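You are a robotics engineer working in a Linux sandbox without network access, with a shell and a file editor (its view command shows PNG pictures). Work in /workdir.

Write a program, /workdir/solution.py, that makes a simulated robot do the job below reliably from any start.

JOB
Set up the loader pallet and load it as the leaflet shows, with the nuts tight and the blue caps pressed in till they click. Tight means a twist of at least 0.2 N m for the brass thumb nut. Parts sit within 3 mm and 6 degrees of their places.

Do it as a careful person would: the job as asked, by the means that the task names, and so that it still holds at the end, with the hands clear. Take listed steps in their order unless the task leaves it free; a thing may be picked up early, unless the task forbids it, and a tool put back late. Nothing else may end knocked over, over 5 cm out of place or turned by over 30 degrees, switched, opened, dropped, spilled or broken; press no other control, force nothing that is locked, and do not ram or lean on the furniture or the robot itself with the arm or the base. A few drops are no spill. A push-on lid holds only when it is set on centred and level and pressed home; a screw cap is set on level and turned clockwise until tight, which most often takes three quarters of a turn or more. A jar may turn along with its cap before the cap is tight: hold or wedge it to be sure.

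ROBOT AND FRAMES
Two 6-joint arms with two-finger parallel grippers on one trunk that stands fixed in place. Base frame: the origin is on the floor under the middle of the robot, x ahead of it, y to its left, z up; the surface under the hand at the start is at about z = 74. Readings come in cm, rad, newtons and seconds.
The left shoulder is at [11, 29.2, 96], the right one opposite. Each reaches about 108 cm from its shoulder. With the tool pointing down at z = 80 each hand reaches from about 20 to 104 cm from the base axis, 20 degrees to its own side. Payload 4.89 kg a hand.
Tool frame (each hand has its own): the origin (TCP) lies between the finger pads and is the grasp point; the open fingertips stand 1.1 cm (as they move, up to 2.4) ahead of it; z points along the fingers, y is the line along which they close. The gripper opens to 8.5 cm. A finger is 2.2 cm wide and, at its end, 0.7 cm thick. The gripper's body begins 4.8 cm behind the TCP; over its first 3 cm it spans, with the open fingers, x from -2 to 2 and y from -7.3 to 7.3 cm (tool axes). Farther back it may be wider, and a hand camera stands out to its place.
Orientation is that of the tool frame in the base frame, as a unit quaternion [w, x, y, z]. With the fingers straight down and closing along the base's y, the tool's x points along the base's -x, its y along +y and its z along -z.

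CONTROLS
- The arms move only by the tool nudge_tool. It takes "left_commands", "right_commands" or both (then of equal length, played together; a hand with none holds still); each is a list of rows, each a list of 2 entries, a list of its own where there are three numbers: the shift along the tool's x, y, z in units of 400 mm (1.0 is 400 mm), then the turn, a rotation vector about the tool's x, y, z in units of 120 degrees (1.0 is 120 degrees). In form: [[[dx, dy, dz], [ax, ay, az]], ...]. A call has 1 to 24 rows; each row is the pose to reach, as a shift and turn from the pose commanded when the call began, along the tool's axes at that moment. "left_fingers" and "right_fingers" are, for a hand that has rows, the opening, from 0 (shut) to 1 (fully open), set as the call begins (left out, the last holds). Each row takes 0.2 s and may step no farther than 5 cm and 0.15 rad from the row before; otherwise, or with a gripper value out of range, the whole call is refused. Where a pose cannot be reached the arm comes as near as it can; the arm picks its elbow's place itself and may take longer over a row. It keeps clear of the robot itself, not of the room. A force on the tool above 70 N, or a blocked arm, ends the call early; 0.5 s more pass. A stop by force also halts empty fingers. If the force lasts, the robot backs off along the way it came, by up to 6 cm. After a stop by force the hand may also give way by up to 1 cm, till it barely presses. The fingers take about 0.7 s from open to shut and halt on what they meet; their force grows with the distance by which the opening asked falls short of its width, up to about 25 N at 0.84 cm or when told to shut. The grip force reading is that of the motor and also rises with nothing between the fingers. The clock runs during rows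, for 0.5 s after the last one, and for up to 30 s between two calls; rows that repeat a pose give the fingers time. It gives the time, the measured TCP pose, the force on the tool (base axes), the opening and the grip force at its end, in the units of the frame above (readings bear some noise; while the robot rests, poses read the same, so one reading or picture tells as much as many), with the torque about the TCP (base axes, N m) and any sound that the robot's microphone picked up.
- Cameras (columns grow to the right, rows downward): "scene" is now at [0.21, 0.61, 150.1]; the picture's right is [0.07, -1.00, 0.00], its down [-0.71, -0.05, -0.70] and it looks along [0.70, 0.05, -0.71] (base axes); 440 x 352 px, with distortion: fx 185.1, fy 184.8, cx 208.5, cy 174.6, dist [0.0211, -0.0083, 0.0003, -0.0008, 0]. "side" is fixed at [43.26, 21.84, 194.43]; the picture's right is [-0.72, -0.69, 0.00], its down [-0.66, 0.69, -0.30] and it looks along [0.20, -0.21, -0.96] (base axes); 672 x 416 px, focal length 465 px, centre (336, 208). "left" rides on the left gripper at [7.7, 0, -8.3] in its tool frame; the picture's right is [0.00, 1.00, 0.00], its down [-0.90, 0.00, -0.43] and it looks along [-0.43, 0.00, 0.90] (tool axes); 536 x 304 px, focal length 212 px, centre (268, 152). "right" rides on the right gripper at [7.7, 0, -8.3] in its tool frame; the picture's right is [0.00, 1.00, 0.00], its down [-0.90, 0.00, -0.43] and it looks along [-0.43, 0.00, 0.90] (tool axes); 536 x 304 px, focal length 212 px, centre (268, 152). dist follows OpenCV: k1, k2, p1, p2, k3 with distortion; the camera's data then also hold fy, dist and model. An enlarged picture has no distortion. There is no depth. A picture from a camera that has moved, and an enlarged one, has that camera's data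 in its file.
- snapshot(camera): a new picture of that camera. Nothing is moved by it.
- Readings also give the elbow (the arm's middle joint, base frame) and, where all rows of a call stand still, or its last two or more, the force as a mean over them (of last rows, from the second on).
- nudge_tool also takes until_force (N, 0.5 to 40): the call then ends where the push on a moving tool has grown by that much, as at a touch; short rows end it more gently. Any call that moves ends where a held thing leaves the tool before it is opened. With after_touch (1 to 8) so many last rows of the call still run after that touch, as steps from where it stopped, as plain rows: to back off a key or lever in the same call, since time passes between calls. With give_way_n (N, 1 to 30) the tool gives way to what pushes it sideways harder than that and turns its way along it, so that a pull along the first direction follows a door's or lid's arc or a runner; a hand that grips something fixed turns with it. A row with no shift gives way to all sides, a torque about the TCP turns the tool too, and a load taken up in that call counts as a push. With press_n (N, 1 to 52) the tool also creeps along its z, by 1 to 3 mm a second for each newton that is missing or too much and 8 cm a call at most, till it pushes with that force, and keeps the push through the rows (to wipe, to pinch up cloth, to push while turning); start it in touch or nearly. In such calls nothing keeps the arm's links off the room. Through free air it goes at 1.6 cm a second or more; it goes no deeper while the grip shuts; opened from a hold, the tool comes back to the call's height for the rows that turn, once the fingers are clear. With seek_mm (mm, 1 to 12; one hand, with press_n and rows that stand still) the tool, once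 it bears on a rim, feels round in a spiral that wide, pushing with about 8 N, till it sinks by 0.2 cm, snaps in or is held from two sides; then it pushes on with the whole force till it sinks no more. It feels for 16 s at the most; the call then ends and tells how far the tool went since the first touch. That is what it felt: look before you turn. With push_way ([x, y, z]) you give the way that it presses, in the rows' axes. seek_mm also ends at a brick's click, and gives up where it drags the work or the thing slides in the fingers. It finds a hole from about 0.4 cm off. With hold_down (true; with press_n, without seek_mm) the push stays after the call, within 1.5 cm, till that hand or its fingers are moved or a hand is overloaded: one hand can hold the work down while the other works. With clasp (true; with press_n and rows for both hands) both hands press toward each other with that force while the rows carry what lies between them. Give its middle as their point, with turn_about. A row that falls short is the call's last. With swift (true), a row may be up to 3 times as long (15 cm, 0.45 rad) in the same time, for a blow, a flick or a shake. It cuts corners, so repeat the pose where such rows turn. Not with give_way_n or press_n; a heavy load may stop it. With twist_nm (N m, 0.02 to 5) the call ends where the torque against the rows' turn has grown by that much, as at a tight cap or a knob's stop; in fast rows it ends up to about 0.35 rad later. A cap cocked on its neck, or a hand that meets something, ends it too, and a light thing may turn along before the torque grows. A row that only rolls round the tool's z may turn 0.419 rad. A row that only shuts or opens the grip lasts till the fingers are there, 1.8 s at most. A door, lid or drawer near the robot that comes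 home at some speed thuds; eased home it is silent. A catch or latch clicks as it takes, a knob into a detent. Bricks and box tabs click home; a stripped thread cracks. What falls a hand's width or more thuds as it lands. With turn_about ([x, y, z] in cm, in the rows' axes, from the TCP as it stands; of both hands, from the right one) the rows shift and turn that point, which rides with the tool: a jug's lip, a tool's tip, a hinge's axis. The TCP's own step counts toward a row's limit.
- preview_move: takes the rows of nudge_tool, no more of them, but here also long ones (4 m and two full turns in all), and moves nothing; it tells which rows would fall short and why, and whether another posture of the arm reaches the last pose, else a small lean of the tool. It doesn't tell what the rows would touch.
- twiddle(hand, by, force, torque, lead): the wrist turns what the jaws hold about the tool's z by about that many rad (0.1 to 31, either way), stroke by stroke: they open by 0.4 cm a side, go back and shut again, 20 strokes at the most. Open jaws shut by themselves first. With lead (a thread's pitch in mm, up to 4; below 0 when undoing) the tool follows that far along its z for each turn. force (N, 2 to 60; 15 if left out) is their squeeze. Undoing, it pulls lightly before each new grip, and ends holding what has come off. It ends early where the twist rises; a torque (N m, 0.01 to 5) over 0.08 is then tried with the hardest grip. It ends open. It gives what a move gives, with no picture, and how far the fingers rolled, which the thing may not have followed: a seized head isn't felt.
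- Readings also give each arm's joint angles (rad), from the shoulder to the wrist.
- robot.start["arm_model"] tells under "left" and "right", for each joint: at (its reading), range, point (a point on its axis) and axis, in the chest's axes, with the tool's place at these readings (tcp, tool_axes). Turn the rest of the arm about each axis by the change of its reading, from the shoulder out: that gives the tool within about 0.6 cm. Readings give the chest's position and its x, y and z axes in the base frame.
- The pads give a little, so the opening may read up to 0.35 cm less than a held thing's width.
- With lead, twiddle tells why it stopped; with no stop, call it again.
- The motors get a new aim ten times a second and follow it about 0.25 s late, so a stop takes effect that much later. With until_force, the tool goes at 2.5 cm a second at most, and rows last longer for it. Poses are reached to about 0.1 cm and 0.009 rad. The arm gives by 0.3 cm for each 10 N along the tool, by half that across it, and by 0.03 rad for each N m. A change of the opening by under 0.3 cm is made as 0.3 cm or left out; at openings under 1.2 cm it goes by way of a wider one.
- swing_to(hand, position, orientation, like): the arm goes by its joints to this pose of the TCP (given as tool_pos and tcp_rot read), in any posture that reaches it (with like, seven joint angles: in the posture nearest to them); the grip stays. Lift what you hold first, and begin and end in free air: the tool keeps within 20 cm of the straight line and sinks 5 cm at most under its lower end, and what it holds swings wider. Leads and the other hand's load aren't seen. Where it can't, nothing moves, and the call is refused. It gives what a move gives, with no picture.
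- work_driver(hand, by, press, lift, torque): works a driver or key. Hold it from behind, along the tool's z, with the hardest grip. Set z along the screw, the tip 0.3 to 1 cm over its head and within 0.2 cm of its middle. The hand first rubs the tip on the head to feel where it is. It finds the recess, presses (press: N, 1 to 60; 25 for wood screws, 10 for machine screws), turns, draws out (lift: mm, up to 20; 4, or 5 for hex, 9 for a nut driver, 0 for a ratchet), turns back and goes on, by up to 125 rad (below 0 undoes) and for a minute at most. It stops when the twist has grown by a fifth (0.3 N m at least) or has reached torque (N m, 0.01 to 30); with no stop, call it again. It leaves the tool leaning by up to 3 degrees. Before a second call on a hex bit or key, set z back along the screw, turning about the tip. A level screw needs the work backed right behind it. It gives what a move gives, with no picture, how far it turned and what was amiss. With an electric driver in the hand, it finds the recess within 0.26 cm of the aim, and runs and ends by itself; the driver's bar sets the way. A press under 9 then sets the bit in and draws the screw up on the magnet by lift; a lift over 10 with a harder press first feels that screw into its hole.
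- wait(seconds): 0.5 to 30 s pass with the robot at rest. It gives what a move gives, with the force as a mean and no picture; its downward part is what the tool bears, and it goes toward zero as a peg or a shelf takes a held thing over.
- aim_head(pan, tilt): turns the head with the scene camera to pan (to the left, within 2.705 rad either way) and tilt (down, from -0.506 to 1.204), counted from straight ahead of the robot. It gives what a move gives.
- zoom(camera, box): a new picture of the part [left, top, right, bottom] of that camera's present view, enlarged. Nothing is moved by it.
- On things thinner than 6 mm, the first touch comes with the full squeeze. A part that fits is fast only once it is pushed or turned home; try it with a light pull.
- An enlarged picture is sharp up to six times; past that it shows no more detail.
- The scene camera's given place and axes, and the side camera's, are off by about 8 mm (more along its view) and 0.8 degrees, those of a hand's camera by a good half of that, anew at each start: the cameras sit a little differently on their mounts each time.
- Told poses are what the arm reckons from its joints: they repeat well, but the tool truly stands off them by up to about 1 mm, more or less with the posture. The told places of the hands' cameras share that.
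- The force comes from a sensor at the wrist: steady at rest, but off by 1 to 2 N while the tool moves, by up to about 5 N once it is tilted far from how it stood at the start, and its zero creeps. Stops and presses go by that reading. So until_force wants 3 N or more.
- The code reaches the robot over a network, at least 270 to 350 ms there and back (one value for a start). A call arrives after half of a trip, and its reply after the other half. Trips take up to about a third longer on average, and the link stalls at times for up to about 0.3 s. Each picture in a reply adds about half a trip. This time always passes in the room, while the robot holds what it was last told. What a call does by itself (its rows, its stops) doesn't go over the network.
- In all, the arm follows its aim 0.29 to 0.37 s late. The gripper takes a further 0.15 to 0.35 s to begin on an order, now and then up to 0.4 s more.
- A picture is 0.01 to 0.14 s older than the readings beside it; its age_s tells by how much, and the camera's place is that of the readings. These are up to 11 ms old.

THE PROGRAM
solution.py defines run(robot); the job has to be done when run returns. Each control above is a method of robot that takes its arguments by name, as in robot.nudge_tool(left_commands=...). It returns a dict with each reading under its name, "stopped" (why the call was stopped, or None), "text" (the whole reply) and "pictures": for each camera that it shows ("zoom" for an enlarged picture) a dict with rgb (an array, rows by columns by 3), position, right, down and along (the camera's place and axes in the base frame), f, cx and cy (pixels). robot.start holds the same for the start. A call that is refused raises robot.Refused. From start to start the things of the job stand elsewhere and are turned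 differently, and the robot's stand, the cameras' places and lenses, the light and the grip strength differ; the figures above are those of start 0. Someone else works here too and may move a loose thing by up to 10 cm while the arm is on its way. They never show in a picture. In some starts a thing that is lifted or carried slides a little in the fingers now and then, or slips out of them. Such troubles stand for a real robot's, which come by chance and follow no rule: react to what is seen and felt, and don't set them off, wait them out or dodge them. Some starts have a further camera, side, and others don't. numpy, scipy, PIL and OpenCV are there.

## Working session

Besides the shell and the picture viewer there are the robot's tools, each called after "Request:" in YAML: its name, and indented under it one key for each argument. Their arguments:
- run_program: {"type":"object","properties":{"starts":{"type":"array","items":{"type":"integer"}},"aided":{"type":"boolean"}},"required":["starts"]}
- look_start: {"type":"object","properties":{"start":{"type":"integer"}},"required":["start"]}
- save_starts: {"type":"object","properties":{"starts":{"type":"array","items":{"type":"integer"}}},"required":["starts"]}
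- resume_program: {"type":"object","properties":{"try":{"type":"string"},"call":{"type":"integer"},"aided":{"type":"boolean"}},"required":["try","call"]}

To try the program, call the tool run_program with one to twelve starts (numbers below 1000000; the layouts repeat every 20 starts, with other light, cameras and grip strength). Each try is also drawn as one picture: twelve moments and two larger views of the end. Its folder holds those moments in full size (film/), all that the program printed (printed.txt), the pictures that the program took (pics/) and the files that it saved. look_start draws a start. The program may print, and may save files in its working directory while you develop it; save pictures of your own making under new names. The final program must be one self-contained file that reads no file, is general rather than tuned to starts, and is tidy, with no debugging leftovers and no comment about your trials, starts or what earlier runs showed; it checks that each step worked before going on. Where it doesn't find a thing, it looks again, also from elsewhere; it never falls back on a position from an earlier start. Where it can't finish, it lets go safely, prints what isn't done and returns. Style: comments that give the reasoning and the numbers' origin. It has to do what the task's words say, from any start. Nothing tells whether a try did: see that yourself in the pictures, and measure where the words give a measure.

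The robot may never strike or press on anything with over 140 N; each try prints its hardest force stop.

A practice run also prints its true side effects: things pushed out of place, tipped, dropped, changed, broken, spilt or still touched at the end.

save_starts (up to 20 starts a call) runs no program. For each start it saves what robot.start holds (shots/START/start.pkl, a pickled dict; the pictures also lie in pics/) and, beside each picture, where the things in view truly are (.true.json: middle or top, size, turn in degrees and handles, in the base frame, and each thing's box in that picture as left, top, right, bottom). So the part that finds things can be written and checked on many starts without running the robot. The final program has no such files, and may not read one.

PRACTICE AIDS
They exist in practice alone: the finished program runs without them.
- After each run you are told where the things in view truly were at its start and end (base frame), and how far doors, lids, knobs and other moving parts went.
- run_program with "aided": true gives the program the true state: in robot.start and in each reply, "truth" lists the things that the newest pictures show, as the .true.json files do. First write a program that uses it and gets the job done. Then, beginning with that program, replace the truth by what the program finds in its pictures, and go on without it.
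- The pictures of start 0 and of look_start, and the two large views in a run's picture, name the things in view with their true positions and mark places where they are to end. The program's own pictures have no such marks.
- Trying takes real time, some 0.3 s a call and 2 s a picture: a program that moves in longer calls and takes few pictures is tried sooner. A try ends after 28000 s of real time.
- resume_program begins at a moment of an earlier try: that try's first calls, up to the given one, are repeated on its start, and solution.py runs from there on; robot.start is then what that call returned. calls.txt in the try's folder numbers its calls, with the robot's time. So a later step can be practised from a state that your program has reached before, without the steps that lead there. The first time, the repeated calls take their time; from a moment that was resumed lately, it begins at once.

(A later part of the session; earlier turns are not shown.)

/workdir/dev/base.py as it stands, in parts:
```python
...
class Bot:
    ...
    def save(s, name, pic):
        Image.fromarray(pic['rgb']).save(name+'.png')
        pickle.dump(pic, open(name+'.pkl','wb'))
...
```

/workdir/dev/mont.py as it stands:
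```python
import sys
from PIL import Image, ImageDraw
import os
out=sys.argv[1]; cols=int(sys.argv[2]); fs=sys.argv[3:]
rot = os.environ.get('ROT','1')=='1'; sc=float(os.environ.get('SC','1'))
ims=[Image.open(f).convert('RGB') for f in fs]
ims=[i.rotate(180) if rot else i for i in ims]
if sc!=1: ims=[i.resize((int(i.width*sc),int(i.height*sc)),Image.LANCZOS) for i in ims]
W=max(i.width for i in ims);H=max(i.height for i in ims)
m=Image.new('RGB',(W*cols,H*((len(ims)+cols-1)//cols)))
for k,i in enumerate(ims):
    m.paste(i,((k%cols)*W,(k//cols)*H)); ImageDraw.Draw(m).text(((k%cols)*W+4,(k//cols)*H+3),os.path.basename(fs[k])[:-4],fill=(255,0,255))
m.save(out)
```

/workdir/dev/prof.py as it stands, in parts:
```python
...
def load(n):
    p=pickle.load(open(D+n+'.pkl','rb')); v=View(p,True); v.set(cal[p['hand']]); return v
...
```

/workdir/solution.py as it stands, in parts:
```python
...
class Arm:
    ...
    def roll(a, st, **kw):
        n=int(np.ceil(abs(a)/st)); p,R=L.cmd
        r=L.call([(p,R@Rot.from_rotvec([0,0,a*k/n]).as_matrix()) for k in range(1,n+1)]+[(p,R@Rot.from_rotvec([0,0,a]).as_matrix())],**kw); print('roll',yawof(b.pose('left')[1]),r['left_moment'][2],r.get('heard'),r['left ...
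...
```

Request:
resume_program:
  try: "010_start3"
  call: 211

```text
start 3: the program ran to its end; ended at 780 s after 63 calls; force stops 0; side effects: none; picture: runs/011_start3/film.png
truly, at the start (base frame, cm): plate spacer middle [68.0, 17.9, 74.8], turned -39.0 degrees; plate spacer middle [55.1, 36.4, 74.8], turned -172.0 degrees; plate spacer middle [78.8, 42.0, 74.8], turned -46.0 degrees; plate spacer middle [76.4, 35.7, 74.8], turned -23.0 degrees; pocket plate middle [45.6, 11.6, 76.5], turned 80.0 degrees; pocket plate middle [47.7, -22.0, 76.5], turned -95.0 degrees; cast blank middle [47.5, 40.7, 77.7], turned 104.0 degrees; finished hub middle [75.8, -30.2, 77.6], turned -147.0 degrees; cast blank middle [70.4, 27.0, 77.7], turned -98.0 degrees; finished hub middle [78.4, -51.2, 77.6], turned 78.0 degrees; cast blank middle [59.4, 48.9, 77.7], turned -103.0 degrees; finished hub middle [52.3, -48.2, 77.6], turned -2.0 degrees; yellow lot marker middle [62.9, -46.7, 76.9], turned 180.0 degrees; brass thumb nut middle [73.8, 16.8, 74.8], turned 4.0 degrees; brass thumb nut middle [59.2, 29.3, 74.8], turned -104.0 degrees; brass thumb nut middle [59.5, 19.4, 74.8], turned 174.0 degrees
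truly, at the end (base frame, cm): plate spacer middle [59.6, 9.8, 75.9], turned -39.0 degrees; plate spacer middle [68.4, 9.8, 76.0], turned -170.0 degrees; plate spacer middle [68.4, -17.7, 76.0], turned -23.0 degrees; pocket plate middle [59.6, -3.9, 77.8], turned 90.0 degrees; pocket plate middle [47.7, -22.0, 76.5], turned -95.0 degrees; cast blank middle [47.5, 40.7, 77.7], turned 104.0 degrees; finished hub middle [75.8, -30.2, 77.6], turned -147.0 degrees; cast blank middle [70.4, 27.0, 77.7], turned -98.0 degrees; finished hub middle [78.4, -51.2, 77.6], turned 78.0 degrees; cast blank middle [59.4, 48.9, 77.7], turned -103.0 degrees; finished hub middle [59.7, -3.9, 78.8], turned -2.0 degrees; yellow lot marker middle [62.9, -46.7, 76.9], turned 180.0 degrees; brass thumb nut middle [73.8, 16.8, 74.8], turned 4.0 degrees; brass thumb nut middle [59.6, -17.8, 78.0], turned -128.0 degrees; brass thumb nut middle [59.6, 9.8, 78.0], turned 150.0 degrees; brass thumb nut middle [53.7, 31.0, 74.8], turned 108.0 degrees
roll 73.6 0.32 None 2.68
roll 70.3 0.32 None 2.68
roll 66.7 0.3 None 2.68
roll 63.3 0.24 None 2.72
roll 59.7 0.2 None 2.72
roll 56.1 0.02 None 2.68
roll 52.5 0.1 None 2.68
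roll 49.2 0.13 None 2.64
roll 46.2 0.3 None 2.68
roll 42.7 0.27 None 2.68
roll 39.2 0.27 None 2.72
roll 35.7 0.19 None 2.72
mv [15.   19.97 -5.23] 0 err [-0.1  -0.15  0.1 ] [-0.09 -0.15  0.11] [0.0, 0.0, 1.0, 0.001]
mv [ 0.09  0.15 -0.11] 0 err [ 0.03  0.07 -0.11] [ 0.03  0.06 -0.11] [0.0, 0.0, 1.0, 0.001]
mv [-0.03 -0.06  0.11] 0 err [0.03 0.07 0.02] [0.03 0.07 0.01] [0.0, 0.0, 1.0, 0.001]
mv [-0.03 -0.07 -5.01] 0 err [-0.01 -0.05  0.02] [ 0.   -0.05 -0.02] [0.0, 0.0, 1.0, 0.001]
mv [-15.   -24.95   5.02] 0 err [-0.02  0.06  0.02] [-0.02  0.07  0.02] [0.0, 0.0, 1.0, 0.001]
mv [ 1.502e+01  2.493e+01 -2.000e-02] 1 err [-0.04  0.03 -0.04] [0.03 0.03 0.01] [0.0, 0.0, 1.0, 0.001]
mv [-0.03 -0.03 -0.01] 1 err [ 0.02 -0.09 -0.01] [ 0.02 -0.09 -0.01] [0.0, 0.0, 1.0, 0.001]
mv [-0.02  0.09  0.01] 1 err [-0.08  0.01 -0.01] [-0.08  0.01 -0.01] [0.0, 0.0, 1.0, 0.001]
mv [ 0.08 -0.01 -4.99] 1 err [0.06 0.04 0.  ] [0.06 0.04 0.02] [0.0, 0.0, 1.0, 0.001]
mv [-15.06 -25.04   4.98] 1 err [-0.01  0.02  0.01] [-0.01  0.02  0.01] [0.0, 0.0, 1.0, 0.001]
mv [ 1.501e+01  2.498e+01 -1.000e-02] 2 err [-0.05 -0.03 -0.02] [-0.06 -0.04 -0.01] [0.0, 0.0, 1.0, 0.001]
mv [0.06 0.04 0.01] 2 err [ 0.06 -0.01 -0.05] [ 0.06 -0.01 -0.05] [0.0, 0.0, 1.0, 0.001]
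mv [-0.06  0.01  0.05] 2 err [-0.04 -0.01  0.08] [-0.04 -0.01  0.07] [0.0, 0.0, 1.0, 0.001]
mv [ 0.04  0.01 -5.07] 2 err [ 0.01  0.   -0.03] [ 0.01  0.   -0.02] [0.0, 0.0, 1.0, 0.001]
mv [-15.01 -25.     5.02] 2 err [ 0.01  0.07 -0.02] [ 0.02  0.07 -0.01] [0.0, 0.0, 1.0, 0.001]
mv [-0.02 -0.07  0.01] 1 err [ 0.01 -0.05  0.01] [ 0.01 -0.05  0.01] [0.0, 0.0, 1.0, 0.001]
mv [ 0.02  0.08 -0.01] 1 err [-0.02 -0.08  0.01] [-0.02 -0.08  0.01] [0.0, 0.0, 1.0, 0.001]
mv [ 0.05  0.11 -0.01] 1 err [ 0.07  0.09 -0.01] [ 0.07  0.08 -0.01] [0.0, 0.0, 1.0, 0.001]
mv [-0.04 -0.05  0.01] 1 err [-0.06 -0.04  0.  ] [-0.06 -0.04  0.  ] [0.0, 0.0, 1.0, 0.001]
mv [0.09 0.07 0.  ] 1 err [0.01 0.06 0.  ] [0.02 0.06 0.  ] [0.0, 0.0, 1.0, 0.001]
mv [ 0.01 -0.03  0.  ] 1 err [-0.02  0.03  0.  ] [-0.02  0.03  0.  ] [0.0, 0.0, 1.0, 0.001]
None
move right [ 62.68 -47.97  93.33] -> [62.71, -48.07, 93.29] None [-0.1, -0.2, 0.2] 8.48 []
move right [ 62.68 -45.43  93.33] -> [62.57, -45.41, 93.33] None [0.7, -1.5, -0.2] 8.48 []
```

```bash
cd /workdir; python3 dev/mont.py /tmp/a.png 2 runs/011_start3/flag*.png runs/009_start3/cap_over.png runs/009_start3/hub_held.png runs/009_start3/mk_held.png runs/009_start3/cap_done.png; ls runs/008_start3 runs/007_start3; cat shots/3/pics/000_scene.json; python3 - <<'E'
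import pickle
s=pickle.load(open('/workdir/shots/3/start.pkl','rb'))
for k,p in s['pictures'].items(): print(k,{a:(b if a!='rgb' else b.shape) for a,b in p.items()})
E
```

```text
runs/007_start3:
calls.txt
done0.pkl
done0.png
done1.pkl
done1.png
done2.pkl
done2.png
done3.pkl
done3.png
film
film.png
held0.pkl
held0.png
held1.pkl
held1.png
held2.pkl
held2.png
held3.pkl
held3.png
over0.pkl
over0.png
over1.pkl
over1.png
over2.pkl
over2.png
over3.pkl
over3.png
pics
plate_done.pkl
plate_done.png
plate_down.pkl
plate_down.png
plate_held.pkl
plate_held.png
plate_over.pkl
plate_over.png
plate_over_l.pkl
plate_over_l.png
plate_over_r.pkl
plate_over_r.png
printed.txt
solution.py

runs/008_start3:
calls.txt
done0.pkl
done0.png
done1.pkl
done1.png
down0.pkl
down0.png
down1.pkl
down1.png
film
film.png
over0.pkl
over0.png
over1.pkl
over1.png
pics
printed.txt
solution.py
tw0.pkl
tw0.png
tw1.pkl
tw1.png
{"position": [-0.8, -0.42, 148.7], "right": [-0.0538, -0.9986, 0.0], "down": [-0.8185, 0.0441, -0.5728], "along": [0.572, -0.0308, -0.8197], "f": 186.9, "cx": 208.5, "cy": 174.6, "fy": 186.7, "dist": [0.0211, -0.0083, 0.0003, -0.0008, 0], "model": "radial", "age_s": 0.016}scene {'position': array([ -0.8 ,  -0.42, 148.7 ]), 'right': array([-0.0538, -0.9986,  0.    ]), 'down': array([-0.8185,  0.0441, -0.5728]), 'along': array([ 0.572 , -0.0308, -0.8197]), 'f': 186.9, 'cx': 208.5, 'cy': 174.6, 'fy': 186.7, 'dist': array([ 0.0211, -0.0083,  0.0003, -0.0008,  0.    ]), 'model': 'radial', 'age_s': 0.016, 'rgb': (352, 440, 3)}
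right {'position': array([ 52.89, -23.78, 112.12]), 'right': array([-7.e-04,  1.e+00,  4.e-04]), 'down': array([9.027e-01, 5.000e-04, 4.303e-01]), 'along': array([ 4.303e-01,  6.000e-04, -9.027e-01]), 'f': 212.0, 'cx': 268.0, 'cy': 152.0, 'age_s': 0.039, 'rgb': (304, 536, 3)}
left {'position': array([ 47.56,  36.96, 115.2 ]), 'right': array([3.e-04, 1.e+00, 8.e-04]), 'down': array([ 9.026e-01, -6.000e-04,  4.307e-01]), 'along': array([ 4.307e-01,  6.000e-04, -9.026e-01]), 'f': 212.0, 'cx': 268.0, 'cy': 152.0, 'age_s': 0.036, 'rgb': (304, 536, 3)}
side {'position': array([ 30.11,   7.7 , 197.03]), 'right': array([-0.4454, -0.8953,  0.    ]), 'down': array([-0.871 ,  0.4332, -0.2318]), 'along': array([ 0.2075, -0.1032, -0.9728]), 'f': 475.8, 'cx': 336.0, 'cy': 208.0, 'age_s': 0.128, 'rgb': (416, 672, 3)}
```

View /tmp/a.png

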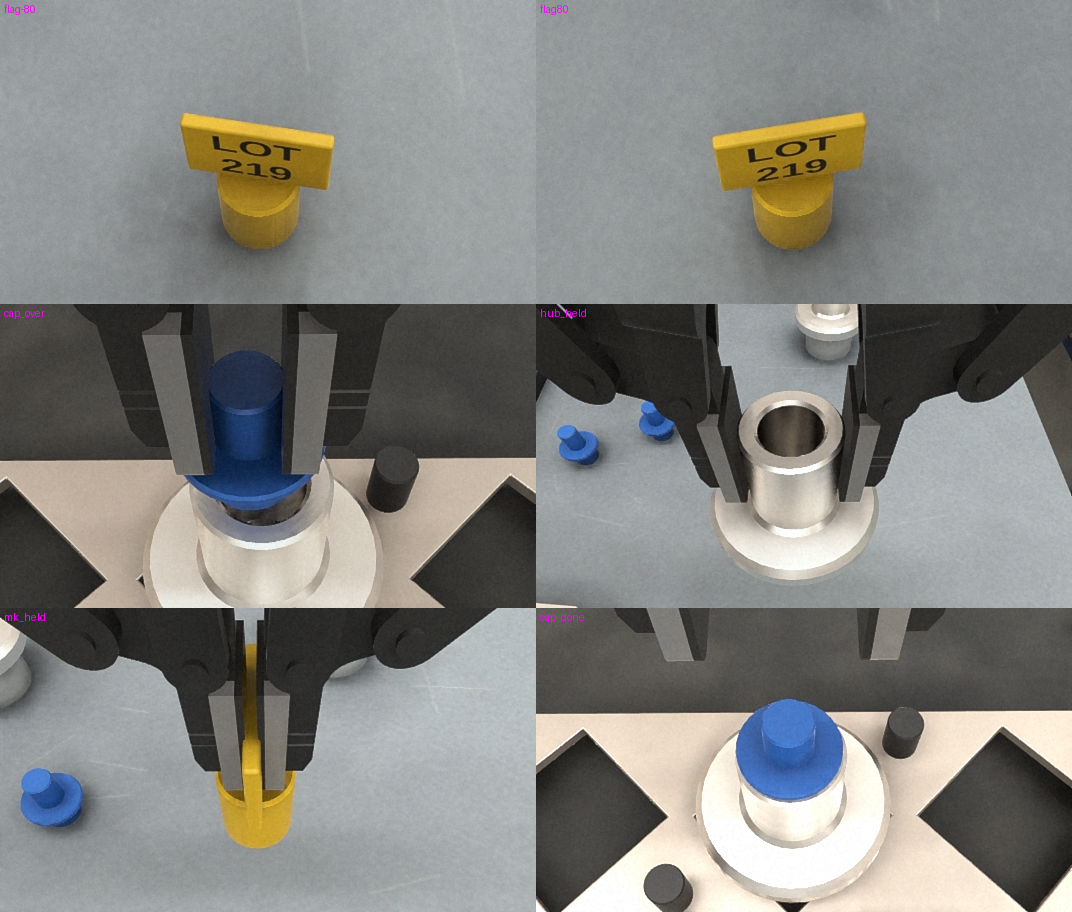

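```bash
mkdir -p /workdir/src; cd /workdir/src; cat > a_geometry.py <<'E'
"""Sets up the loader pallet and loads it in the leaflet's order.

Spacers, pocket plates, thumb nuts, finished hubs (back row), blue caps, cast
blanks (front row), lot marker.  Every part has an edge model that is fitted to
the hand cameras' pictures: to find it, to see how it lies in the fingers, and
to check it at its place.  Lengths are in cm, angles in rad, poses 4 x 4.
"""
import itertools

import cv2
import numpy as np
from scipy import ndimage
from scipy.spatial import cKDTree
from scipy.spatial.transform import Rotation


class Trouble(Exception):
    """A step did not work out; the caller may look again and repeat it."""


# ------------------------------------------------------------------- poses

UP = np.array([0.0, 0.0, 1.0])
DOWN = np.diag([-1.0, 1.0, -1.0, 1.0])   # fingers down, closing along y


def frame(position=(0, 0, 0), turn=(0, 0, 0)):
    """Pose, or array of poses, from positions and rotation vectors."""
    position, turn = np.broadcast_arrays(np.array(position, float), np.array(turn, float))
    pose = np.tile(np.eye(4), position.shape[:-1] + (1, 1))
    matrices = Rotation.from_rotvec(turn.reshape(-1, 3).copy()).as_matrix()
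    pose[..., :3, :3] = matrices.reshape(position.shape + (3,))
    pose[..., :3, 3] = position
    return pose


def spin(yaw):
    return frame(turn=np.multiply.outer(yaw, UP))


def lean(tilt):
    """Tool orientation with the fingers leaning toward +x by tilt."""
    return frame(turn=np.multiply.outer(tilt, [0, -1, 0])) @ DOWN


def raised(pose, height):
    return frame(np.multiply.outer(height, UP)) @ pose


def invert(pose):
    return np.linalg.inv(pose)


def apply(pose, points):
    return np.asarray(points, float) @ np.swapaxes(pose[..., :3, :3], -1, -2) + pose[..., None, :3, 3]


def spot(pose, point):
    return pose[..., :3, :3] @ np.asarray(point, float) + pose[..., :3, 3]


def turn_of(pose):
    return Rotation.from_matrix(pose[..., :3, :3]).as_rotvec()


def yaw_of(pose):
    return np.arctan2(pose[..., 1, 0], pose[..., 0, 0])


def tilt_of(pose):
    return np.arccos(np.clip(pose[..., 2, 2], -1, 1))


def wrap(angle):
    return (angle + np.pi) % (2 * np.pi) - np.pi


def length(vectors):
    return np.linalg.norm(vectors, axis=-1)


def unit(vectors):
    return vectors / (length(vectors)[..., None] + 1e-12)


def lattice(*axes):
    """All combinations of the axes' values, one to a row."""
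    return np.stack(np.meshgrid(*axes, indexing='ij'), -1).reshape(-1, len(axes)).astype(float)


def span(half, step):
    count = int(round(half / step))
    return np.arange(-count, count + 1) * step


def ring_of(radius, count):
    angles = np.arange(count) * 2 * np.pi / count
    return radius * np.stack([np.cos(angles), np.sin(angles)], 1)


def rectangle(x0, x1, y0, y1):
    return [(x0, y0), (x1, y0), (x1, y1), (x0, y1)]


def along_loop(loop, step):
    """Evenly spread points on a polygon's sides, and the sides' directions."""
    points, directions = [], []
    for a, b in zip(loop, np.roll(loop, -1, 0)):
        count = max(1, int(round(length(b - a) / step)))
        points.append(a + np.outer((np.arange(count) + 0.5) / count, b - a))
        directions.append(np.tile(unit(b - a), (count, 1)))
    return np.vstack(points), np.vstack(directions)


def at_height(points, z):
    return np.column_stack([points, np.full(len(points), float(z))])


# ------------------------------------------------------------------ shapes

class Section:
    """A plane region, shrunk by a hair so that its own border lies outside."""

    def __init__(self, loops):
        corners = np.vstack(loops)
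        self.scale = min(100.0, 1500 / np.ptp(corners, axis=0).max())
        self.origin = corners.min(0) - 3 / self.scale
        size = np.ceil(np.ptp(corners, axis=0) * self.scale).astype(int) + 7
        mask = np.zeros(size[::-1], np.uint8)
        cv2.fillPoly(mask, [np.round((loop - self.origin) * self.scale).astype(np.int32) for loop in loops], 1)
        self.mask = cv2.erode(mask, np.ones((5, 5), np.uint8)) > 0

    def holds(self, a, b):
        rows, columns = self.mask.shape
        column = np.clip(np.round((a - self.origin[0]) * self.scale), 0, columns - 1).astype(int)
        row = np.clip(np.round((b - self.origin[1]) * self.scale), 0, rows - 1).astype(int)
        return self.mask[row, column]


class Turned:
    """A solid of revolution about z; the profile lists (radius, height) anticlockwise."""

    def __init__(self, profile, at=(0, 0, 0)):
        self.profile, self.pose = np.array(profile, float), frame(at)
        self.section = Section([np.where(self.profile == [0, np.inf], -0.1, self.profile)])

    def contains(self, points):
        return self.section.holds(length(points[..., :2]), points[..., 2])

    def edges(self, eye):
        """The profile's circles, and the flanks' outlines as seen from the eye."""
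        points, directions = [], []
        for (r, z), (r2, z2) in zip(self.profile, np.roll(self.profile, -1, 0)):
            if r > 0:
                circle = ring_of(r, int(np.clip(40 * r, 24, 64)))
                points.append(at_height(circle, z))
                directions.append(at_height(circle[:, ::-1] * [-1, 1] / r, 0))
            if z2 - z > 0.3:
                grazing = (r + (r2 - r) * (eye[2] - z) / (z2 - z)) / (length(eye[:2]) + 1e-6)
                for side in (-1, 1) if abs(grazing) < 0.95 else ():
                    angle = np.arctan2(eye[1], eye[0]) + side * np.arccos(grazing)
                    a, b = np.array([[r, r, z], [r2, r2, z2]]) * [np.cos(angle), np.sin(angle), 1]
                    count = int((z2 - z) / 0.2)
                    points.append(a + np.outer((np.arange(count) + 0.5) / count, b - a))
                    directions.append(np.tile(unit(b - a), (count, 1)))
        return np.vstack(points), np.vstack(directions)

    def skin(self):
        outline = np.vstack([self.profile, along_loop(self.profile, 0.8)[0]])
        points = np.vstack([at_height(ring_of(r, int(14 * r) + 1), z) for r, z in outline])
        return points[np.unique(np.round(points / 0.25), axis=0, return_index=True)[1]]


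class Slab:
    """Polygons (an outline, then its holes) drawn out from one height to another."""

    def __init__(self, loops, bottom, top, step, pose=np.eye(4)):
        self.loops = [np.array(loop, float) for loop in loops]
        self.bottom, self.top, self.step, self.pose = bottom, top, step, pose
        self.section = Section(self.loops)
        sides = [along_loop(loop, step) for loop in self.loops]
        self.rim, self.rim_directions = (np.vstack(part) for part in zip(*sides))

    def contains(self, points):
        between = (points[..., 2] > self.bottom + 0.02) & (points[..., 2] < self.top - 0.02)
        return between & self.section.holds(points[..., 0], points[..., 1])

    def edges(self, eye):
        points = [at_height(self.rim, self.top), at_height(self.rim, self.bottom)]
        directions = [at_height(self.rim_directions, 0)] * 2
        if self.top - self.bottom > 2:
            for z in np.arange(self.bottom + self.step / 2, self.top, self.step):
                points.append(at_height(self.loops[0], z))
                directions.append(np.tile(UP, (len(self.loops[0]), 1)))
        return np.vstack(points), np.vstack(directions)

    def skin(self):
        low, high = self.loops[0].min(0), self.loops[0].max(0)
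        face = lattice(np.arange(low[0], high[0], self.step), np.arange(low[1], high[1], self.step))
        face = face[self.section.holds(face[:, 0], face[:, 1])]
        levels = np.arange(self.top, self.bottom, -1.5)
        return np.vstack([at_height(face, self.top)] + [at_height(self.rim, z) for z in levels])


class Shape:
    """A rigid thing made of solids."""

    # Steps along a line of sight: fine near the edge, then as far as the tallest part.
    STEPS = np.r_[np.arange(0.04, 0.5, 0.04), np.arange(0.5, 9, 0.15)]

    def __init__(self, *solids):
        self.solids = solids
        self.skin = np.vstack([apply(solid.pose, solid.skin()) for solid in solids])
        self.low, self.high = self.skin.min(0), self.skin.max(0)
        self.radius = length(self.skin[:, :2]).max()
        self.middle = np.array([0, 0, (self.low[2] + self.high[2]) / 2])

    def contains(self, points):
        return np.any([solid.contains(apply(invert(solid.pose), points)) for solid in self.solids], 0)

    def edges(self, eye):
        """Points on the edges that show from the eye, and the edges' directions."""
        points, directions = [], []
        for solid in self.solids:
            p, d = solid.edges(spot(invert(solid.pose), eye))
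            points.append(apply(solid.pose, p))
            directions.append(d @ solid.pose[:3, :3].T)
        points, directions = np.vstack(points), np.vstack(directions)
        sight = points[:, None] + self.STEPS[:, None] * unit(eye - points)[:, None]
        shown = ~self.contains(sight).any(1)
        return points[shown], directions[shown]


def cylinder(radius, bottom, top, at=(0, 0, 0)):
    return Turned([(0, bottom), (radius, bottom), (radius, top), (0, top)], at)


# The sizes below were measured in enlarged hand-camera pictures.  A part's
# origin is the middle of its underside.  The pallet's origin is on its top,
# amid the studs; x runs along it toward the ring, y toward the back row.
TABLE_Z = 74.0
PALLET_THICK, SPACER_HIGH, PLATE_THICK, HUB_HIGH = 1.2, 1.5, 0.5, 7.2
STUD_X, ROW_Y, STUD_HIGH, RING_X, RING_HIGH = 13.8, 4.4, 2.95, 17.9, 0.88
POCKETS_X = (-8.0, 0.0, 8.0)
POST = np.array([4.0, 2.8])
CAP_PLUG = 1.12                     # how far a clicked cap reaches into the hub
PALLET_OUTLINE = rectangle(-16.4, 19.95, -10.4, 10.4)
STUDS = [(x, y) for y in (ROW_Y, -ROW_Y) for x in (-STUD_X, STUD_X)]


def stud(at=(0, 0, 0)):
    return Turned([(0, 0), (0.4, 0), (0.4, STUD_HIGH - 0.1), (0.3, STUD_HIGH), (0, STUD_HIGH)], at)


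def socket(at=(0, 0, 0)):
    return Turned([(1.26, 0), (1.69, 0), (1.69, RING_HIGH), (1.26, RING_HIGH)], at)


PLATE_BODY = Slab(
    [[(15.3, -1.8), (15.3, 1.8), (12, 4.2), (-12, 4.2), (-15.3, 1.8), (-15.3, -1.8), (-12, -4.2), (12, -4.2)]]
    + [ring_of(3.54, 4) + (x, 0) for x in POCKETS_X]
    + [ring_of(0.463, 20) + (x, 0) for x in (-STUD_X, STUD_X)], 0, PLATE_THICK, 0.5)
PALLET_FITTINGS = [stud((x, y, 0)) for x, y in STUDS] + [socket((RING_X, 0, 0))]

SHAPES = {
    'spacer': Shape(Turned([(0.45, 0), (1, 0), (1, 1.43), (0.94, 1.5), (0.5, 1.5), (0.44, 1.44)])),
    'nut': Shape(Turned([(0.44, 0), (0.97, 0), (0.97, 0.5), (1.36, 0.53), (1.36, 1.54), (1.3, 1.6),
                         (0.48, 1.6), (0.43, 1.54)])),
    'cap': Shape(Turned([(0, 0), (0.93, 0), (0.95, CAP_PLUG), (1.48, CAP_PLUG), (1.48, 1.4), (0.69, 1.4),
                         (0.69, 2.9), (0, 2.9)])),
    'hub': Shape(Turned([(1, 0), (2.3, 0), (2.3, 2.6), (3.3, 2.6), (3.3, 3.3), (3.05, 3.6), (1.8, 3.63),
                         (1.6, 3.85), (1.6, 7.08), (1.5, 7.2), (1.1, 7.2), (1, 7.08)])),
    'blank': Shape(Turned([(0.95, 0), (2.28, 0), (2.34, 2.65), (3.34, 2.65), (3.35, 3.5), (1.9, 3.8),
                           (1.7, 4), (1.63, 7.15), (1.5, 7.3), (0.98, 7.3)])),
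    'marker': Shape(cylinder(1.19, 0, 2.8), Slab([rectangle(-2, 2, -0.2, 0.2)], 2.8, 5.8, 0.3)),
    'plate': Shape(PLATE_BODY, *[cylinder(0.6, 0.5, 2.3, (*(side * POST), 0)) for side in (-1, 1)]),
    'pallet': Shape(Slab([PALLET_OUTLINE], -PALLET_THICK, 0, 0.6), *PALLET_FITTINGS),
    'fittings': Shape(*PALLET_FITTINGS),
    'stud': Shape(stud()),
    'socket': Shape(socket()),
}


# ----------------------------------------------------------------- gripper

FULL_OPENING = 8.5
PAD_HALF = 1.1
# The hand camera in the tool frame as the robot's description gives it; its
# axes are the picture's right, down and the line of sight.
CAMERA_PITCH = np.arcsin(0.4303)
CAMERA_MOUNT = frame((7.7, 0, -8.29), (0, -CAMERA_PITCH, 0)) @ spin(np.pi / 2)


def fingertip(opening):
    """How far the tips stand ahead of the TCP: they swing on 5.7 cm links."""
    return np.sqrt(5.715 ** 2 - (opening / 2 - 0.5) ** 2) - 3.27


def hand_boxes(opening):
    """The gripper as boxes (low corner, high corner) in the tool frame; the fingers come first."""
    y, z = opening / 2, fingertip(opening)
    finger = [((-PAD_HALF, y, z - 3.8), (PAD_HALF, y + 0.7, z)),               # pad
              ((-PAD_HALF, y + 0.7, z - 4.3), (PAD_HALF, y + 1.3, z - 0.6)),   # its back
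              ((-2, y, -5), (2, y + 3.1, z - 4.2))]                            # knuckle
    other = [((a[0], -b[1], a[2]), (b[0], -a[1], b[2])) for a, b in finger]
    body = [((-2, -7.3, -11), (2, 7.3, -4.8)),         # outer links
            ((-3.8, -4.2, -22), (3.8, 4.2, -7.8)),     # housing
            ((-5.5, -1.8, -16), (0, 1.8, -8.3)),       # plug
            ((0, -2.3, -16), (9.8, 2.3, -7.4))]        # camera
    return np.array(finger + other + body, float)


def box_distance(points, boxes):
    """Distance from each point to the nearest box; below zero inside one."""
    nearest = np.inf
    for low, high in boxes:
        outside = np.maximum(low - points, points - high)
        nearest = np.minimum(nearest, length(np.maximum(outside, 0)) + np.minimum(outside.max(-1), 0))
    return nearest


def sight_blocked(eye, points, boxes):
    """Whether the line from the eye to each point passes through a box."""
    rate = 1 / (points - eye + 1e-9)
    blocked = np.zeros(points.shape[:-1], bool)
    for low, high in boxes:
        a, b = (low - eye) * rate, (high - eye) * rate
        enters, leaves = np.minimum(a, b).max(-1), np.maximum(a, b).min(-1)
        blocked |= (enters < leaves) & (leaves > 0) & (enters < 1)
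    return blocked


E
cat > b_vision.py <<'E'
# ---------------------------------------------------------------- pictures

def picture_pose(picture):
    pose = frame(picture['position'])
    axes = np.column_stack([picture['right'], picture['down'], picture['along']])
    pose[:3, :3] = Rotation.from_matrix(axes).as_matrix()
    return pose


def sample(image, pixels, outside=0):
    """Interpolated image values; pixel (0.5, 0.5) is the middle of the first one."""
    flat = (np.clip(pixels, -9, 9999) - 0.5).astype(np.float32).reshape(-1, 2)
    padded = np.zeros((len(flat) // 1024 + 1, 1024, 2), np.float32)   # remap wants a modest 2-D map
    padded.reshape(-1, 2)[:len(flat)] = flat
    values = cv2.remap(image, padded, None, cv2.INTER_LINEAR, borderValue=(outside,) * 4)
    return values.reshape((-1,) + image.shape[2:])[:len(flat)].reshape(pixels.shape[:-1] + image.shape[2:])


def gradients(image, blur):
    smooth = cv2.GaussianBlur(image, (0, 0), blur)
    return cv2.Sobel(smooth, -1, 1, 0) / 8, cv2.Sobel(smooth, -1, 0, 1) / 8


def edge_field(image, blur, sharpness=1.0):
    """Edge direction as (cos 2a, sin 2a), fading out where the step is faint.

    The doubled angle makes dark-on-bright and bright-on-dark alike, as metal
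    shows either way.  A step of about 7 % of the brightness counts half.
    """
    gx, gy = gradients(image, blur)
    xx, yy, xy = (gx * gx).mean(2), (gy * gy).mean(2), (gx * gy).mean(2)
    level = cv2.GaussianBlur(image.mean(2), (0, 0), 3 * blur)
    faint = (0.05 * level + 2.5) / (2.5 * np.hypot(blur, sharpness))
    return np.dstack([xx - yy, 2 * xy]) / (xx + yy + faint ** 2)[..., None]


def doubled(normals):
    return np.stack([normals[..., 0] ** 2 - normals[..., 1] ** 2, 2 * normals[..., 0] * normals[..., 1]], -1)


class View:
    """A picture with its camera.  A hand camera's view follows the arm's calibration."""

    def __init__(self, picture, arm=None):
        self.image = picture['rgb'].astype(np.float32)
        self.size = np.array(self.image.shape[1::-1])
        self.focal, self.centre = picture['f'], np.array([picture['cx'], picture['cy']])
        self.arm, self.tool, self.fingers = arm, picture_pose(picture), []
        if arm:
            # The picture gives the finer axes, the arm's reading the steadier place.
            self.tool = self.tool @ invert(CAMERA_MOUNT)
            self.tool[:3, 3] = arm.pose[:3, 3]
            self.fingers = hand_boxes(arm.opening)[:6]
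        self.gradients = gradients(self.image, 0.9)
        self.fields = {}

    @property
    def mount(self):
        return self.arm.mount if self.arm else np.eye(4)

    @property
    def camera(self):
        return self.tool @ self.mount

    @property
    def eye(self):
        return self.camera[:3, 3]

    def relative(self, pose):
        return invert(self.camera) @ pose

    def pixels(self, points):
        """Projects points that are given in the camera's frame."""
        return self.centre + self.focal * points[..., :2] / np.maximum(points[..., 2:], 0.1)

    def project(self, points):
        return self.pixels(apply(invert(self.camera), points))

    def detail(self, point):
        """Pixels to a cm at a point."""
        return self.focal / length(point - self.eye)

    def slant(self, points):
        return np.arccos(unit(self.eye - points)[..., 2])

    def shows(self, points):
        """Whether points (camera frame) lie in the picture and clear of the fingers."""
        pixels = self.pixels(points)
        inside = np.all((pixels > 3) & (pixels < self.size - 3), -1)
        return inside & ~sight_blocked(self.mount[:3, 3], apply(self.mount, points), self.fingers)

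    def edges(self, shape, relative):
        points, directions = shape.edges(invert(relative)[:3, 3])
        shown = self.shows(apply(relative, points))
        return points[shown], directions[shown], shown.mean()

    def outline(self, relative, points, directions):
        """Edge points in the picture, with their normals."""
        pixels = self.pixels(apply(relative, points))
        tangent = unit(self.pixels(apply(relative, points + 0.01 * directions)) - pixels)
        return pixels, tangent[..., ::-1] * [1, -1]

    def agreement(self, pixels, normals, blur):
        """How well the picture's edges follow an outline: 0 for chance, 1 at best."""
        blur = round(float(np.clip(blur, 0.8, 6)) * 2.5) / 2.5
        if blur not in self.fields:
            self.fields[blur] = edge_field(self.image, blur)
        return (sample(self.fields[blur], pixels) * doubled(normals)).sum(-1).mean(-1)

    def snap(self, pixels, normals, reach):
        """Distance along each normal to a near and strong edge, and a weight for it."""
        offsets = np.linspace(-reach, reach, int(3 * reach) + 3)
        line = pixels[:, None] + offsets[:, None] * normals[:, None]
        gx, gy = (sample(g, line) for g in self.gradients)
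        strength = length(gx * normals[:, None, :1] + gy * normals[:, None, 1:])
        before, middle, after = strength[:, :-2], strength[:, 1:-1], strength[:, 2:]
        merit = np.sqrt(middle) * (middle >= before) * (middle > after) * np.exp(-1.4 * (offsets[1:-1] / reach) ** 2)
        best = (np.arange(len(pixels)), merit.argmax(1))
        a, b, c = before[best], middle[best], after[best]
        fraction = np.clip(0.5 * (a - c) / np.minimum(a - 2 * b + c, -1e-6), -1, 1)
        weight = (merit[best] > 0) * b ** 2 / (b ** 2 + 5.0 ** 2)   # grain alone gives about 2
        return offsets[1:-1][best[1]] + fraction * (offsets[1] - offsets[0]), weight

    def score(self, shape, pose):
        """Agreement of a shape at a pose, and the share of its edges that is in sight."""
        relative = self.relative(pose)
        points, directions, share = self.edges(shape, relative)
        if len(points) < 12:
            return 0.0, 0.0
        blur = 0.025 * self.detail(pose[:3, 3])
        return float(self.agreement(*self.outline(relative, points, directions), blur)), share

    def search(self, shape, poses, step):
        """The pose that agrees best out of many like ones, step apart, and its agreement."""
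        relative = self.relative(poses)
        points, directions, _ = self.edges(shape, relative[len(poses) // 2])
        if len(points) < 12:
            return poses[len(poses) // 2], 0.0
        thin = slice(None, None, len(points) // 150 + 1)
        blur = 0.45 * step * self.detail(poses[len(poses) // 2][:3, 3])
        scores = np.concatenate([self.agreement(*self.outline(chunk, points[thin], directions[thin]), blur)
                                 for chunk in np.array_split(relative, len(poses) // 2000 + 1)])
        return poses[scores.argmax()], float(scores.max())


def solve(misfit, x, spread, tolerance):
    """Robust Gauss-Newton steps.  misfit gives (errors, weights); spread is how far x may be from 0."""
    for _ in range(4):
        errors, weights = misfit(x)
        slopes = np.column_stack([(misfit(x + 1e-4 * e)[0] - errors) / 1e-4 for e in np.eye(len(x))])
        weighted = slopes.T * weights / (1 + (errors / tolerance) ** 2)
        x = x - np.linalg.solve(weighted @ slopes + np.diag(spread ** -2.0), weighted @ errors + x / spread ** 2)
    return x


def fit(views, shape, relatives, spread, reach, x=None):
    """Pulls a shape's edges onto the pictures' edges, from at most reach (cm) away.

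    relatives(x) gives the shape's pose in each view's camera for the unknowns x.
    """
    spread = np.array(spread, float)
    x = np.zeros(len(spread)) if x is None else x
    for share in (1, 0.7, 0.45, 0.3, 0.2):
        targets = []
        for view, relative in zip(views, relatives(x)):
            points, directions, _ = view.edges(shape, relative)
            pixels, normals = view.outline(relative, points, directions)
            within = max(2.0, share * reach * view.focal / length(relative[:3, 3]))
            offsets, weights = view.snap(pixels, normals, within)
            targets.append((view, points, pixels + offsets[:, None] * normals, normals / within, weights))

        def misfit(x):
            errors = [((view.pixels(apply(relative, points)) - pixels) * normals).sum(1)
                      for (view, points, pixels, normals, _), relative in zip(targets, relatives(x))]
            return np.concatenate(errors), np.concatenate([target[4] for target in targets])

        x = solve(misfit, x, spread, 0.3)
    return x


def varied(pose, change, pivot=(0, 0, 0)):
    """The pose shifted by change[:3] and turned about its pivot by change[3:], in the outer axes."""
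    centre = spot(pose, pivot)
    return frame(centre + change[..., :3], change[..., 3:]) @ frame(-centre) @ pose


FIXED = 1e-4   # the spread of an unknown that is not to change


def refine(views, shape, pose, spread, reach):
    """Fits a pose; spread is for x, y, z and the three turns."""
    cameras = [invert(view.camera) for view in views]
    x = fit(views, shape, lambda x: [camera @ varied(pose, x, shape.middle) for camera in cameras], spread, reach)
    return varied(pose, x, shape.middle)


def shifts(pose, half, step, yaws=(0.0,)):
    """Poses on a level grid around a pose."""
    grid = lattice(span(half, step), span(half, step), [0], [0], [0], yaws)
    return varied(pose, grid)


class Ground:
    """A square grid in the base frame's x and y, on which pictures are laid out flat."""

    def __init__(self, low, high, step):
        self.step, self.low = step, np.array(low, float)
        xs, ys = (np.arange(a, b, step) for a, b in zip(low, high))
        self.points = np.dstack(np.meshgrid(xs, ys))

    def at(self, z):
        return np.dstack([self.points, np.full(self.points.shape[:2], z)])

    def cells(self, points):
        index = np.round((points[..., :2] - self.low) / self.step).astype(int)
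        index = np.clip(index, 0, np.array(self.points.shape[1::-1]) - 1)
        return index[..., 1], index[..., 0]

    def field(self, view, z, blur, usable):
        """The edge field of the view as it falls on the level z; usable masks the view."""
        pixels = view.project(self.at(z))
        pixel_size = (view.eye[2] - z) / view.focal / self.step
        image = view.image if pixel_size > 0.7 else cv2.GaussianBlur(view.image, (0, 0), 0.5 / pixel_size)
        field = edge_field(sample(image, pixels), max(blur / self.step, 0.6 * pixel_size), pixel_size)
        return field * (sample(usable, pixels) > 0.99)[..., None]

    def match(self, field, points, normals):
        """For each cell, the agreement of a flat outline whose origin is put there."""
        half = int(np.abs(points).max() / self.step) + 2
        kernel = np.zeros((2 * half + 1, 2 * half + 1, 2), np.float32)
        index = np.round(points / self.step).astype(int) + half
        np.add.at(kernel, (index[:, 1], index[:, 0]), doubled(normals) / len(points))
        return sum(cv2.filter2D(np.ascontiguousarray(field[..., k]), -1, kernel[..., k],
                                borderType=cv2.BORDER_CONSTANT) for k in (0, 1))

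    def match_turning(self, field, points, directions, yaws):
        """The best agreement of an outline over the yaws, and that yaw, for each cell."""
        turns = spin(yaws)[:, :2, :2]
        scores = np.array([self.match(field, points @ turn.T, (directions[:, ::-1] * [1, -1]) @ turn.T)
                           for turn in turns])
        return scores.max(0), yaws[scores.argmax(0)]

    def peaks(self, scores, least, apart):
        """Cells of the local maxima above least, best first."""
        top = (scores >= ndimage.maximum_filter(scores, int(2 * apart / self.step) + 1)) & (scores > least)
        return sorted(zip(*np.nonzero(top)), key=lambda cell: -scores[cell])


E
cat > ../dev/t1.py <<'E'
import pickle,glob,time,json
exec(open('/workdir/src/a_geometry.py').read()+open('/workdir/src/b_vision.py').read())
from PIL import Image
np.set_printoptions(suppress=True,precision=2,linewidth=200)
print({k:len(s.skin) for k,s in SHAPES.items()})
print(CAMERA_MOUNT)
out={}
for s in range(20):
    st=pickle.load(open(f'/workdir/shots/{s}/start.pkl','rb'))
    res=[]
    for cam in ('side','scene'):
        t=time.time()
        v=View(st['pictures'][cam]); g=Ground((20,-60),(125,50),0.4)
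        us=np.ones(v.image.shape[:2],np.float32)
        f=g.field(v,75.0,0.5,us)
        slab=SHAPES['pallet'].solids[0]
        sc,yw=g.match_turning(f,slab.rim,slab.rim_directions,-np.pi/2+span(0.8,0.04))
        c=g.peaks(sc,0.0,3)[:2]
        P=frame((*g.points[c[0]],75.2),(0,0,yw[c[0]]))
        P=refine([v],SHAPES['pallet'],P,[1,1,FIXED,FIXED,FIXED,.1],1.0)
        res.append(P)
        print(s,cam,P[:2,3],round(np.degrees(yaw_of(P))+90,1),np.array([sc[k] for k in c]),np.array(v.score(SHAPES['pallet'],P)),round(time.time()-t,1),end=' | ')
    print(); out[s]=res
pickle.dump(out,open('/tmp/pal.pkl','wb'))
E
python3 ../dev/t1.py
```

```text
{'spacer': 120, 'nut': 173, 'cap': 197, 'hub': 938, 'blank': 834, 'marker': 177, 'plate': 989, 'pallet': 2600, 'fittings': 368, 'stud': 50, 'socket': 168}
[[ 0.   -0.9  -0.43  7.7 ]
 [ 1.    0.    0.    0.  ]
 [ 0.   -0.43  0.9  -8.29]
 [ 0.    0.    0.    1.  ]]
0 side [79.71  0.35] -0.0 [0.76 0.61] [0.69 1.  ] 0.9 | 0 scene [78.58  0.9 ] -0.7 [0.86 0.45] [0.31 1.  ] 0.6 | 
1 side [68.78 -3.58] -3.0 [0.56 0.54] [0.16 1.  ] 0.6 | 1 scene [67.34 -3.85] 0.5 [0.75 0.52] [0.28 1.  ] 0.5 | 
2 side [73.09 -3.71] 0.2 [0.67 0.55] [0.61 1.  ] 0.9 | 2 scene [71.16 -3.83] -0.5 [0.81 0.47] [0.25 1.  ] 0.6 | 
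3 side [63.4 -4.6] 0.1 [0.77 0.56] [0.65 1.  ] 0.6 | 3 scene [62.42 -4.13] 1.6 [0.82 0.56] [0.32 1.  ] 0.6 | 
4 side [63.67 -4.59] 0.2 [0.71 0.6 ] [0.64 1.  ] 0.7 | 4 scene [62.6  -1.89] 0.9 [0.81 0.51] [0.33 1.  ] 0.6 | 
5 side [78.65  1.35] 0.4 [0.71 0.55] [0.69 1.  ] 0.6 | 5 scene [78.15  0.67] 1.4 [0.72 0.47] [0.24 1.  ] 0.5 | 
6 side [105.92  -8.78] 1.9 [0.59 0.57] [0.28 1.  ] 0.6 | 6 scene [78.41 -4.59] -1.5 [0.86 0.43] [0.26 1.  ] 0.5 | 
7 side [ 69.4  -13.36] 0.2 [0.48 0.44] [0.28 1.  ] 0.5 | 7 scene [ 68.86 -15.49] 0.5 [0.82 0.52] [0.34 1.  ] 0.5 | 
8 side [79.71 -9.31] 0.3 [0.63 0.55] [0.59 1.  ] 0.6 | 8 scene [76.79 -9.93] -0.9 [0.57 0.48] [0.16 1.  ] 0.5 | 
9 side [59.35 -8.51] 1.8 [0.79 0.74] [0.21 1.  ] 0.6 | 9 scene [ 89.7  -11.16] 1.3 [0.57 0.54] [0.19 1.  ] 0.6 | 
10 side [69.67 -3.58] 0.3 [0.67 0.47] [0.59 1.  ] 0.6 | 10 scene [71.19 -3.53] 0.2 [0.7  0.51] [0.32 1.  ] 0.6 | 
11 side [63.34 -4.33] 0.1 [0.66 0.54] [0.56 1.  ] 0.6 | 11 scene [62.02 -3.55] 1.0 [0.67 0.47] [0.26 1.  ] 0.6 | 
12 side [ 68.07 -10.49] 0.1 [0.59 0.53] [0.6 1. ] 0.6 | 12 scene [ 66.72 -10.01] -0.4 [0.72 0.43] [0.26 1.  ] 0.6 | 
13 side [101.78   1.44] 4.2 [0.55 0.54] [0.21 1.  ] 0.6 | 13 scene [69.02  1.37] 0.0 [0.79 0.44] [0.26 1.  ] 0.5 | 
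14 side [58.02  1.65] -0.3 [0.73 0.46] [0.67 1.  ] 0.6 | 14 scene [55.84 -0.53] -0.2 [0.83 0.5 ] [0.32 1.  ] 0.7 | 
15 side [78.72 -9.81] -0.4 [0.75 0.47] [0.54 1.  ] 0.7 | 15 scene [78.57 -8.38] 0.9 [0.79 0.55] [0.32 1.  ] 0.8 | 
16 side [ 87.89 -23.21] -0.7 [0.61 0.58] [0.13 0.97] 0.8 | 16 scene [ 58.19 -13.27] 0.3 [0.63 0.56] [0.22 1.  ] 0.8 | 
17 side [75.7  -5.38] -1.6 [0.7  0.44] [0.52 1.  ] 0.8 | 17 scene [73.99 -5.06] 0.3 [0.73 0.59] [0.26 1.  ] 0.8 | 
18 side [63.51  1.48] -0.1 [0.67 0.56] [0.71 1.  ] 0.8 | 18 scene [63.48  1.34] -0.2 [0.83 0.45] [0.3 1. ] 0.8 | 
19 side [96.69  7.47] -3.8 [0.7 0.7] [0.27 1.  ] 0.8 | 19 scene [63.33 -4.97] 0.0 [0.79 0.47] [0.3 1. ] 0.8 | 
```

```bash
cd /workdir/dev; cat > t2.py <<'E'
import pickle,glob,time,json
exec(open('/workdir/src/a_geometry.py').read()+open('/workdir/src/b_vision.py').read())
from PIL import Image
np.set_printoptions(suppress=True,precision=2,linewidth=200)
pal=pickle.load(open('/tmp/pal.pkl','rb'))
ims=[]
for s in (0,2,3,5,10,12,14,15,17,18):
    st=pickle.load(open(f'/workdir/shots/{s}/start.pkl','rb')); v=View(st['pictures']['side']); P=pal[s][0]
    xs=np.arange(-65,65,0.2); ys=np.arange(55,-35,-0.2); X,Y=np.meshgrid(xs,ys)
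    pts=apply(P,np.dstack([X,Y,0*X-1.2]))
    im=sample(v.image,v.project(pts)).clip(0,255).astype(np.uint8)
    ov=im.copy()
    for g in range(-60,61,10): cv2.line(ov,(int((g+65)*5),0),(int((g+65)*5),450),(255,0,0) if g==0 else (0,255,0))
    for g in range(-30,51,10): cv2.line(ov,(0,int((55-g)*5)),(650,int((55-g)*5)),(255,0,0) if g==0 else (0,255,0))
    im=cv2.addWeighted(im,0.75,ov,0.25,0); cv2.putText(im,f'{s} {spot(invert(P),v.eye).round()}',(5,15),0,0.5,(255,0,255)); ims.append(im)
Image.fromarray(np.vstack([np.hstack(ims[i:i+3]) for i in (0,3,6)])).save('/tmp/a.png')
E
python3 t2.py
```

```text
(no output)
```

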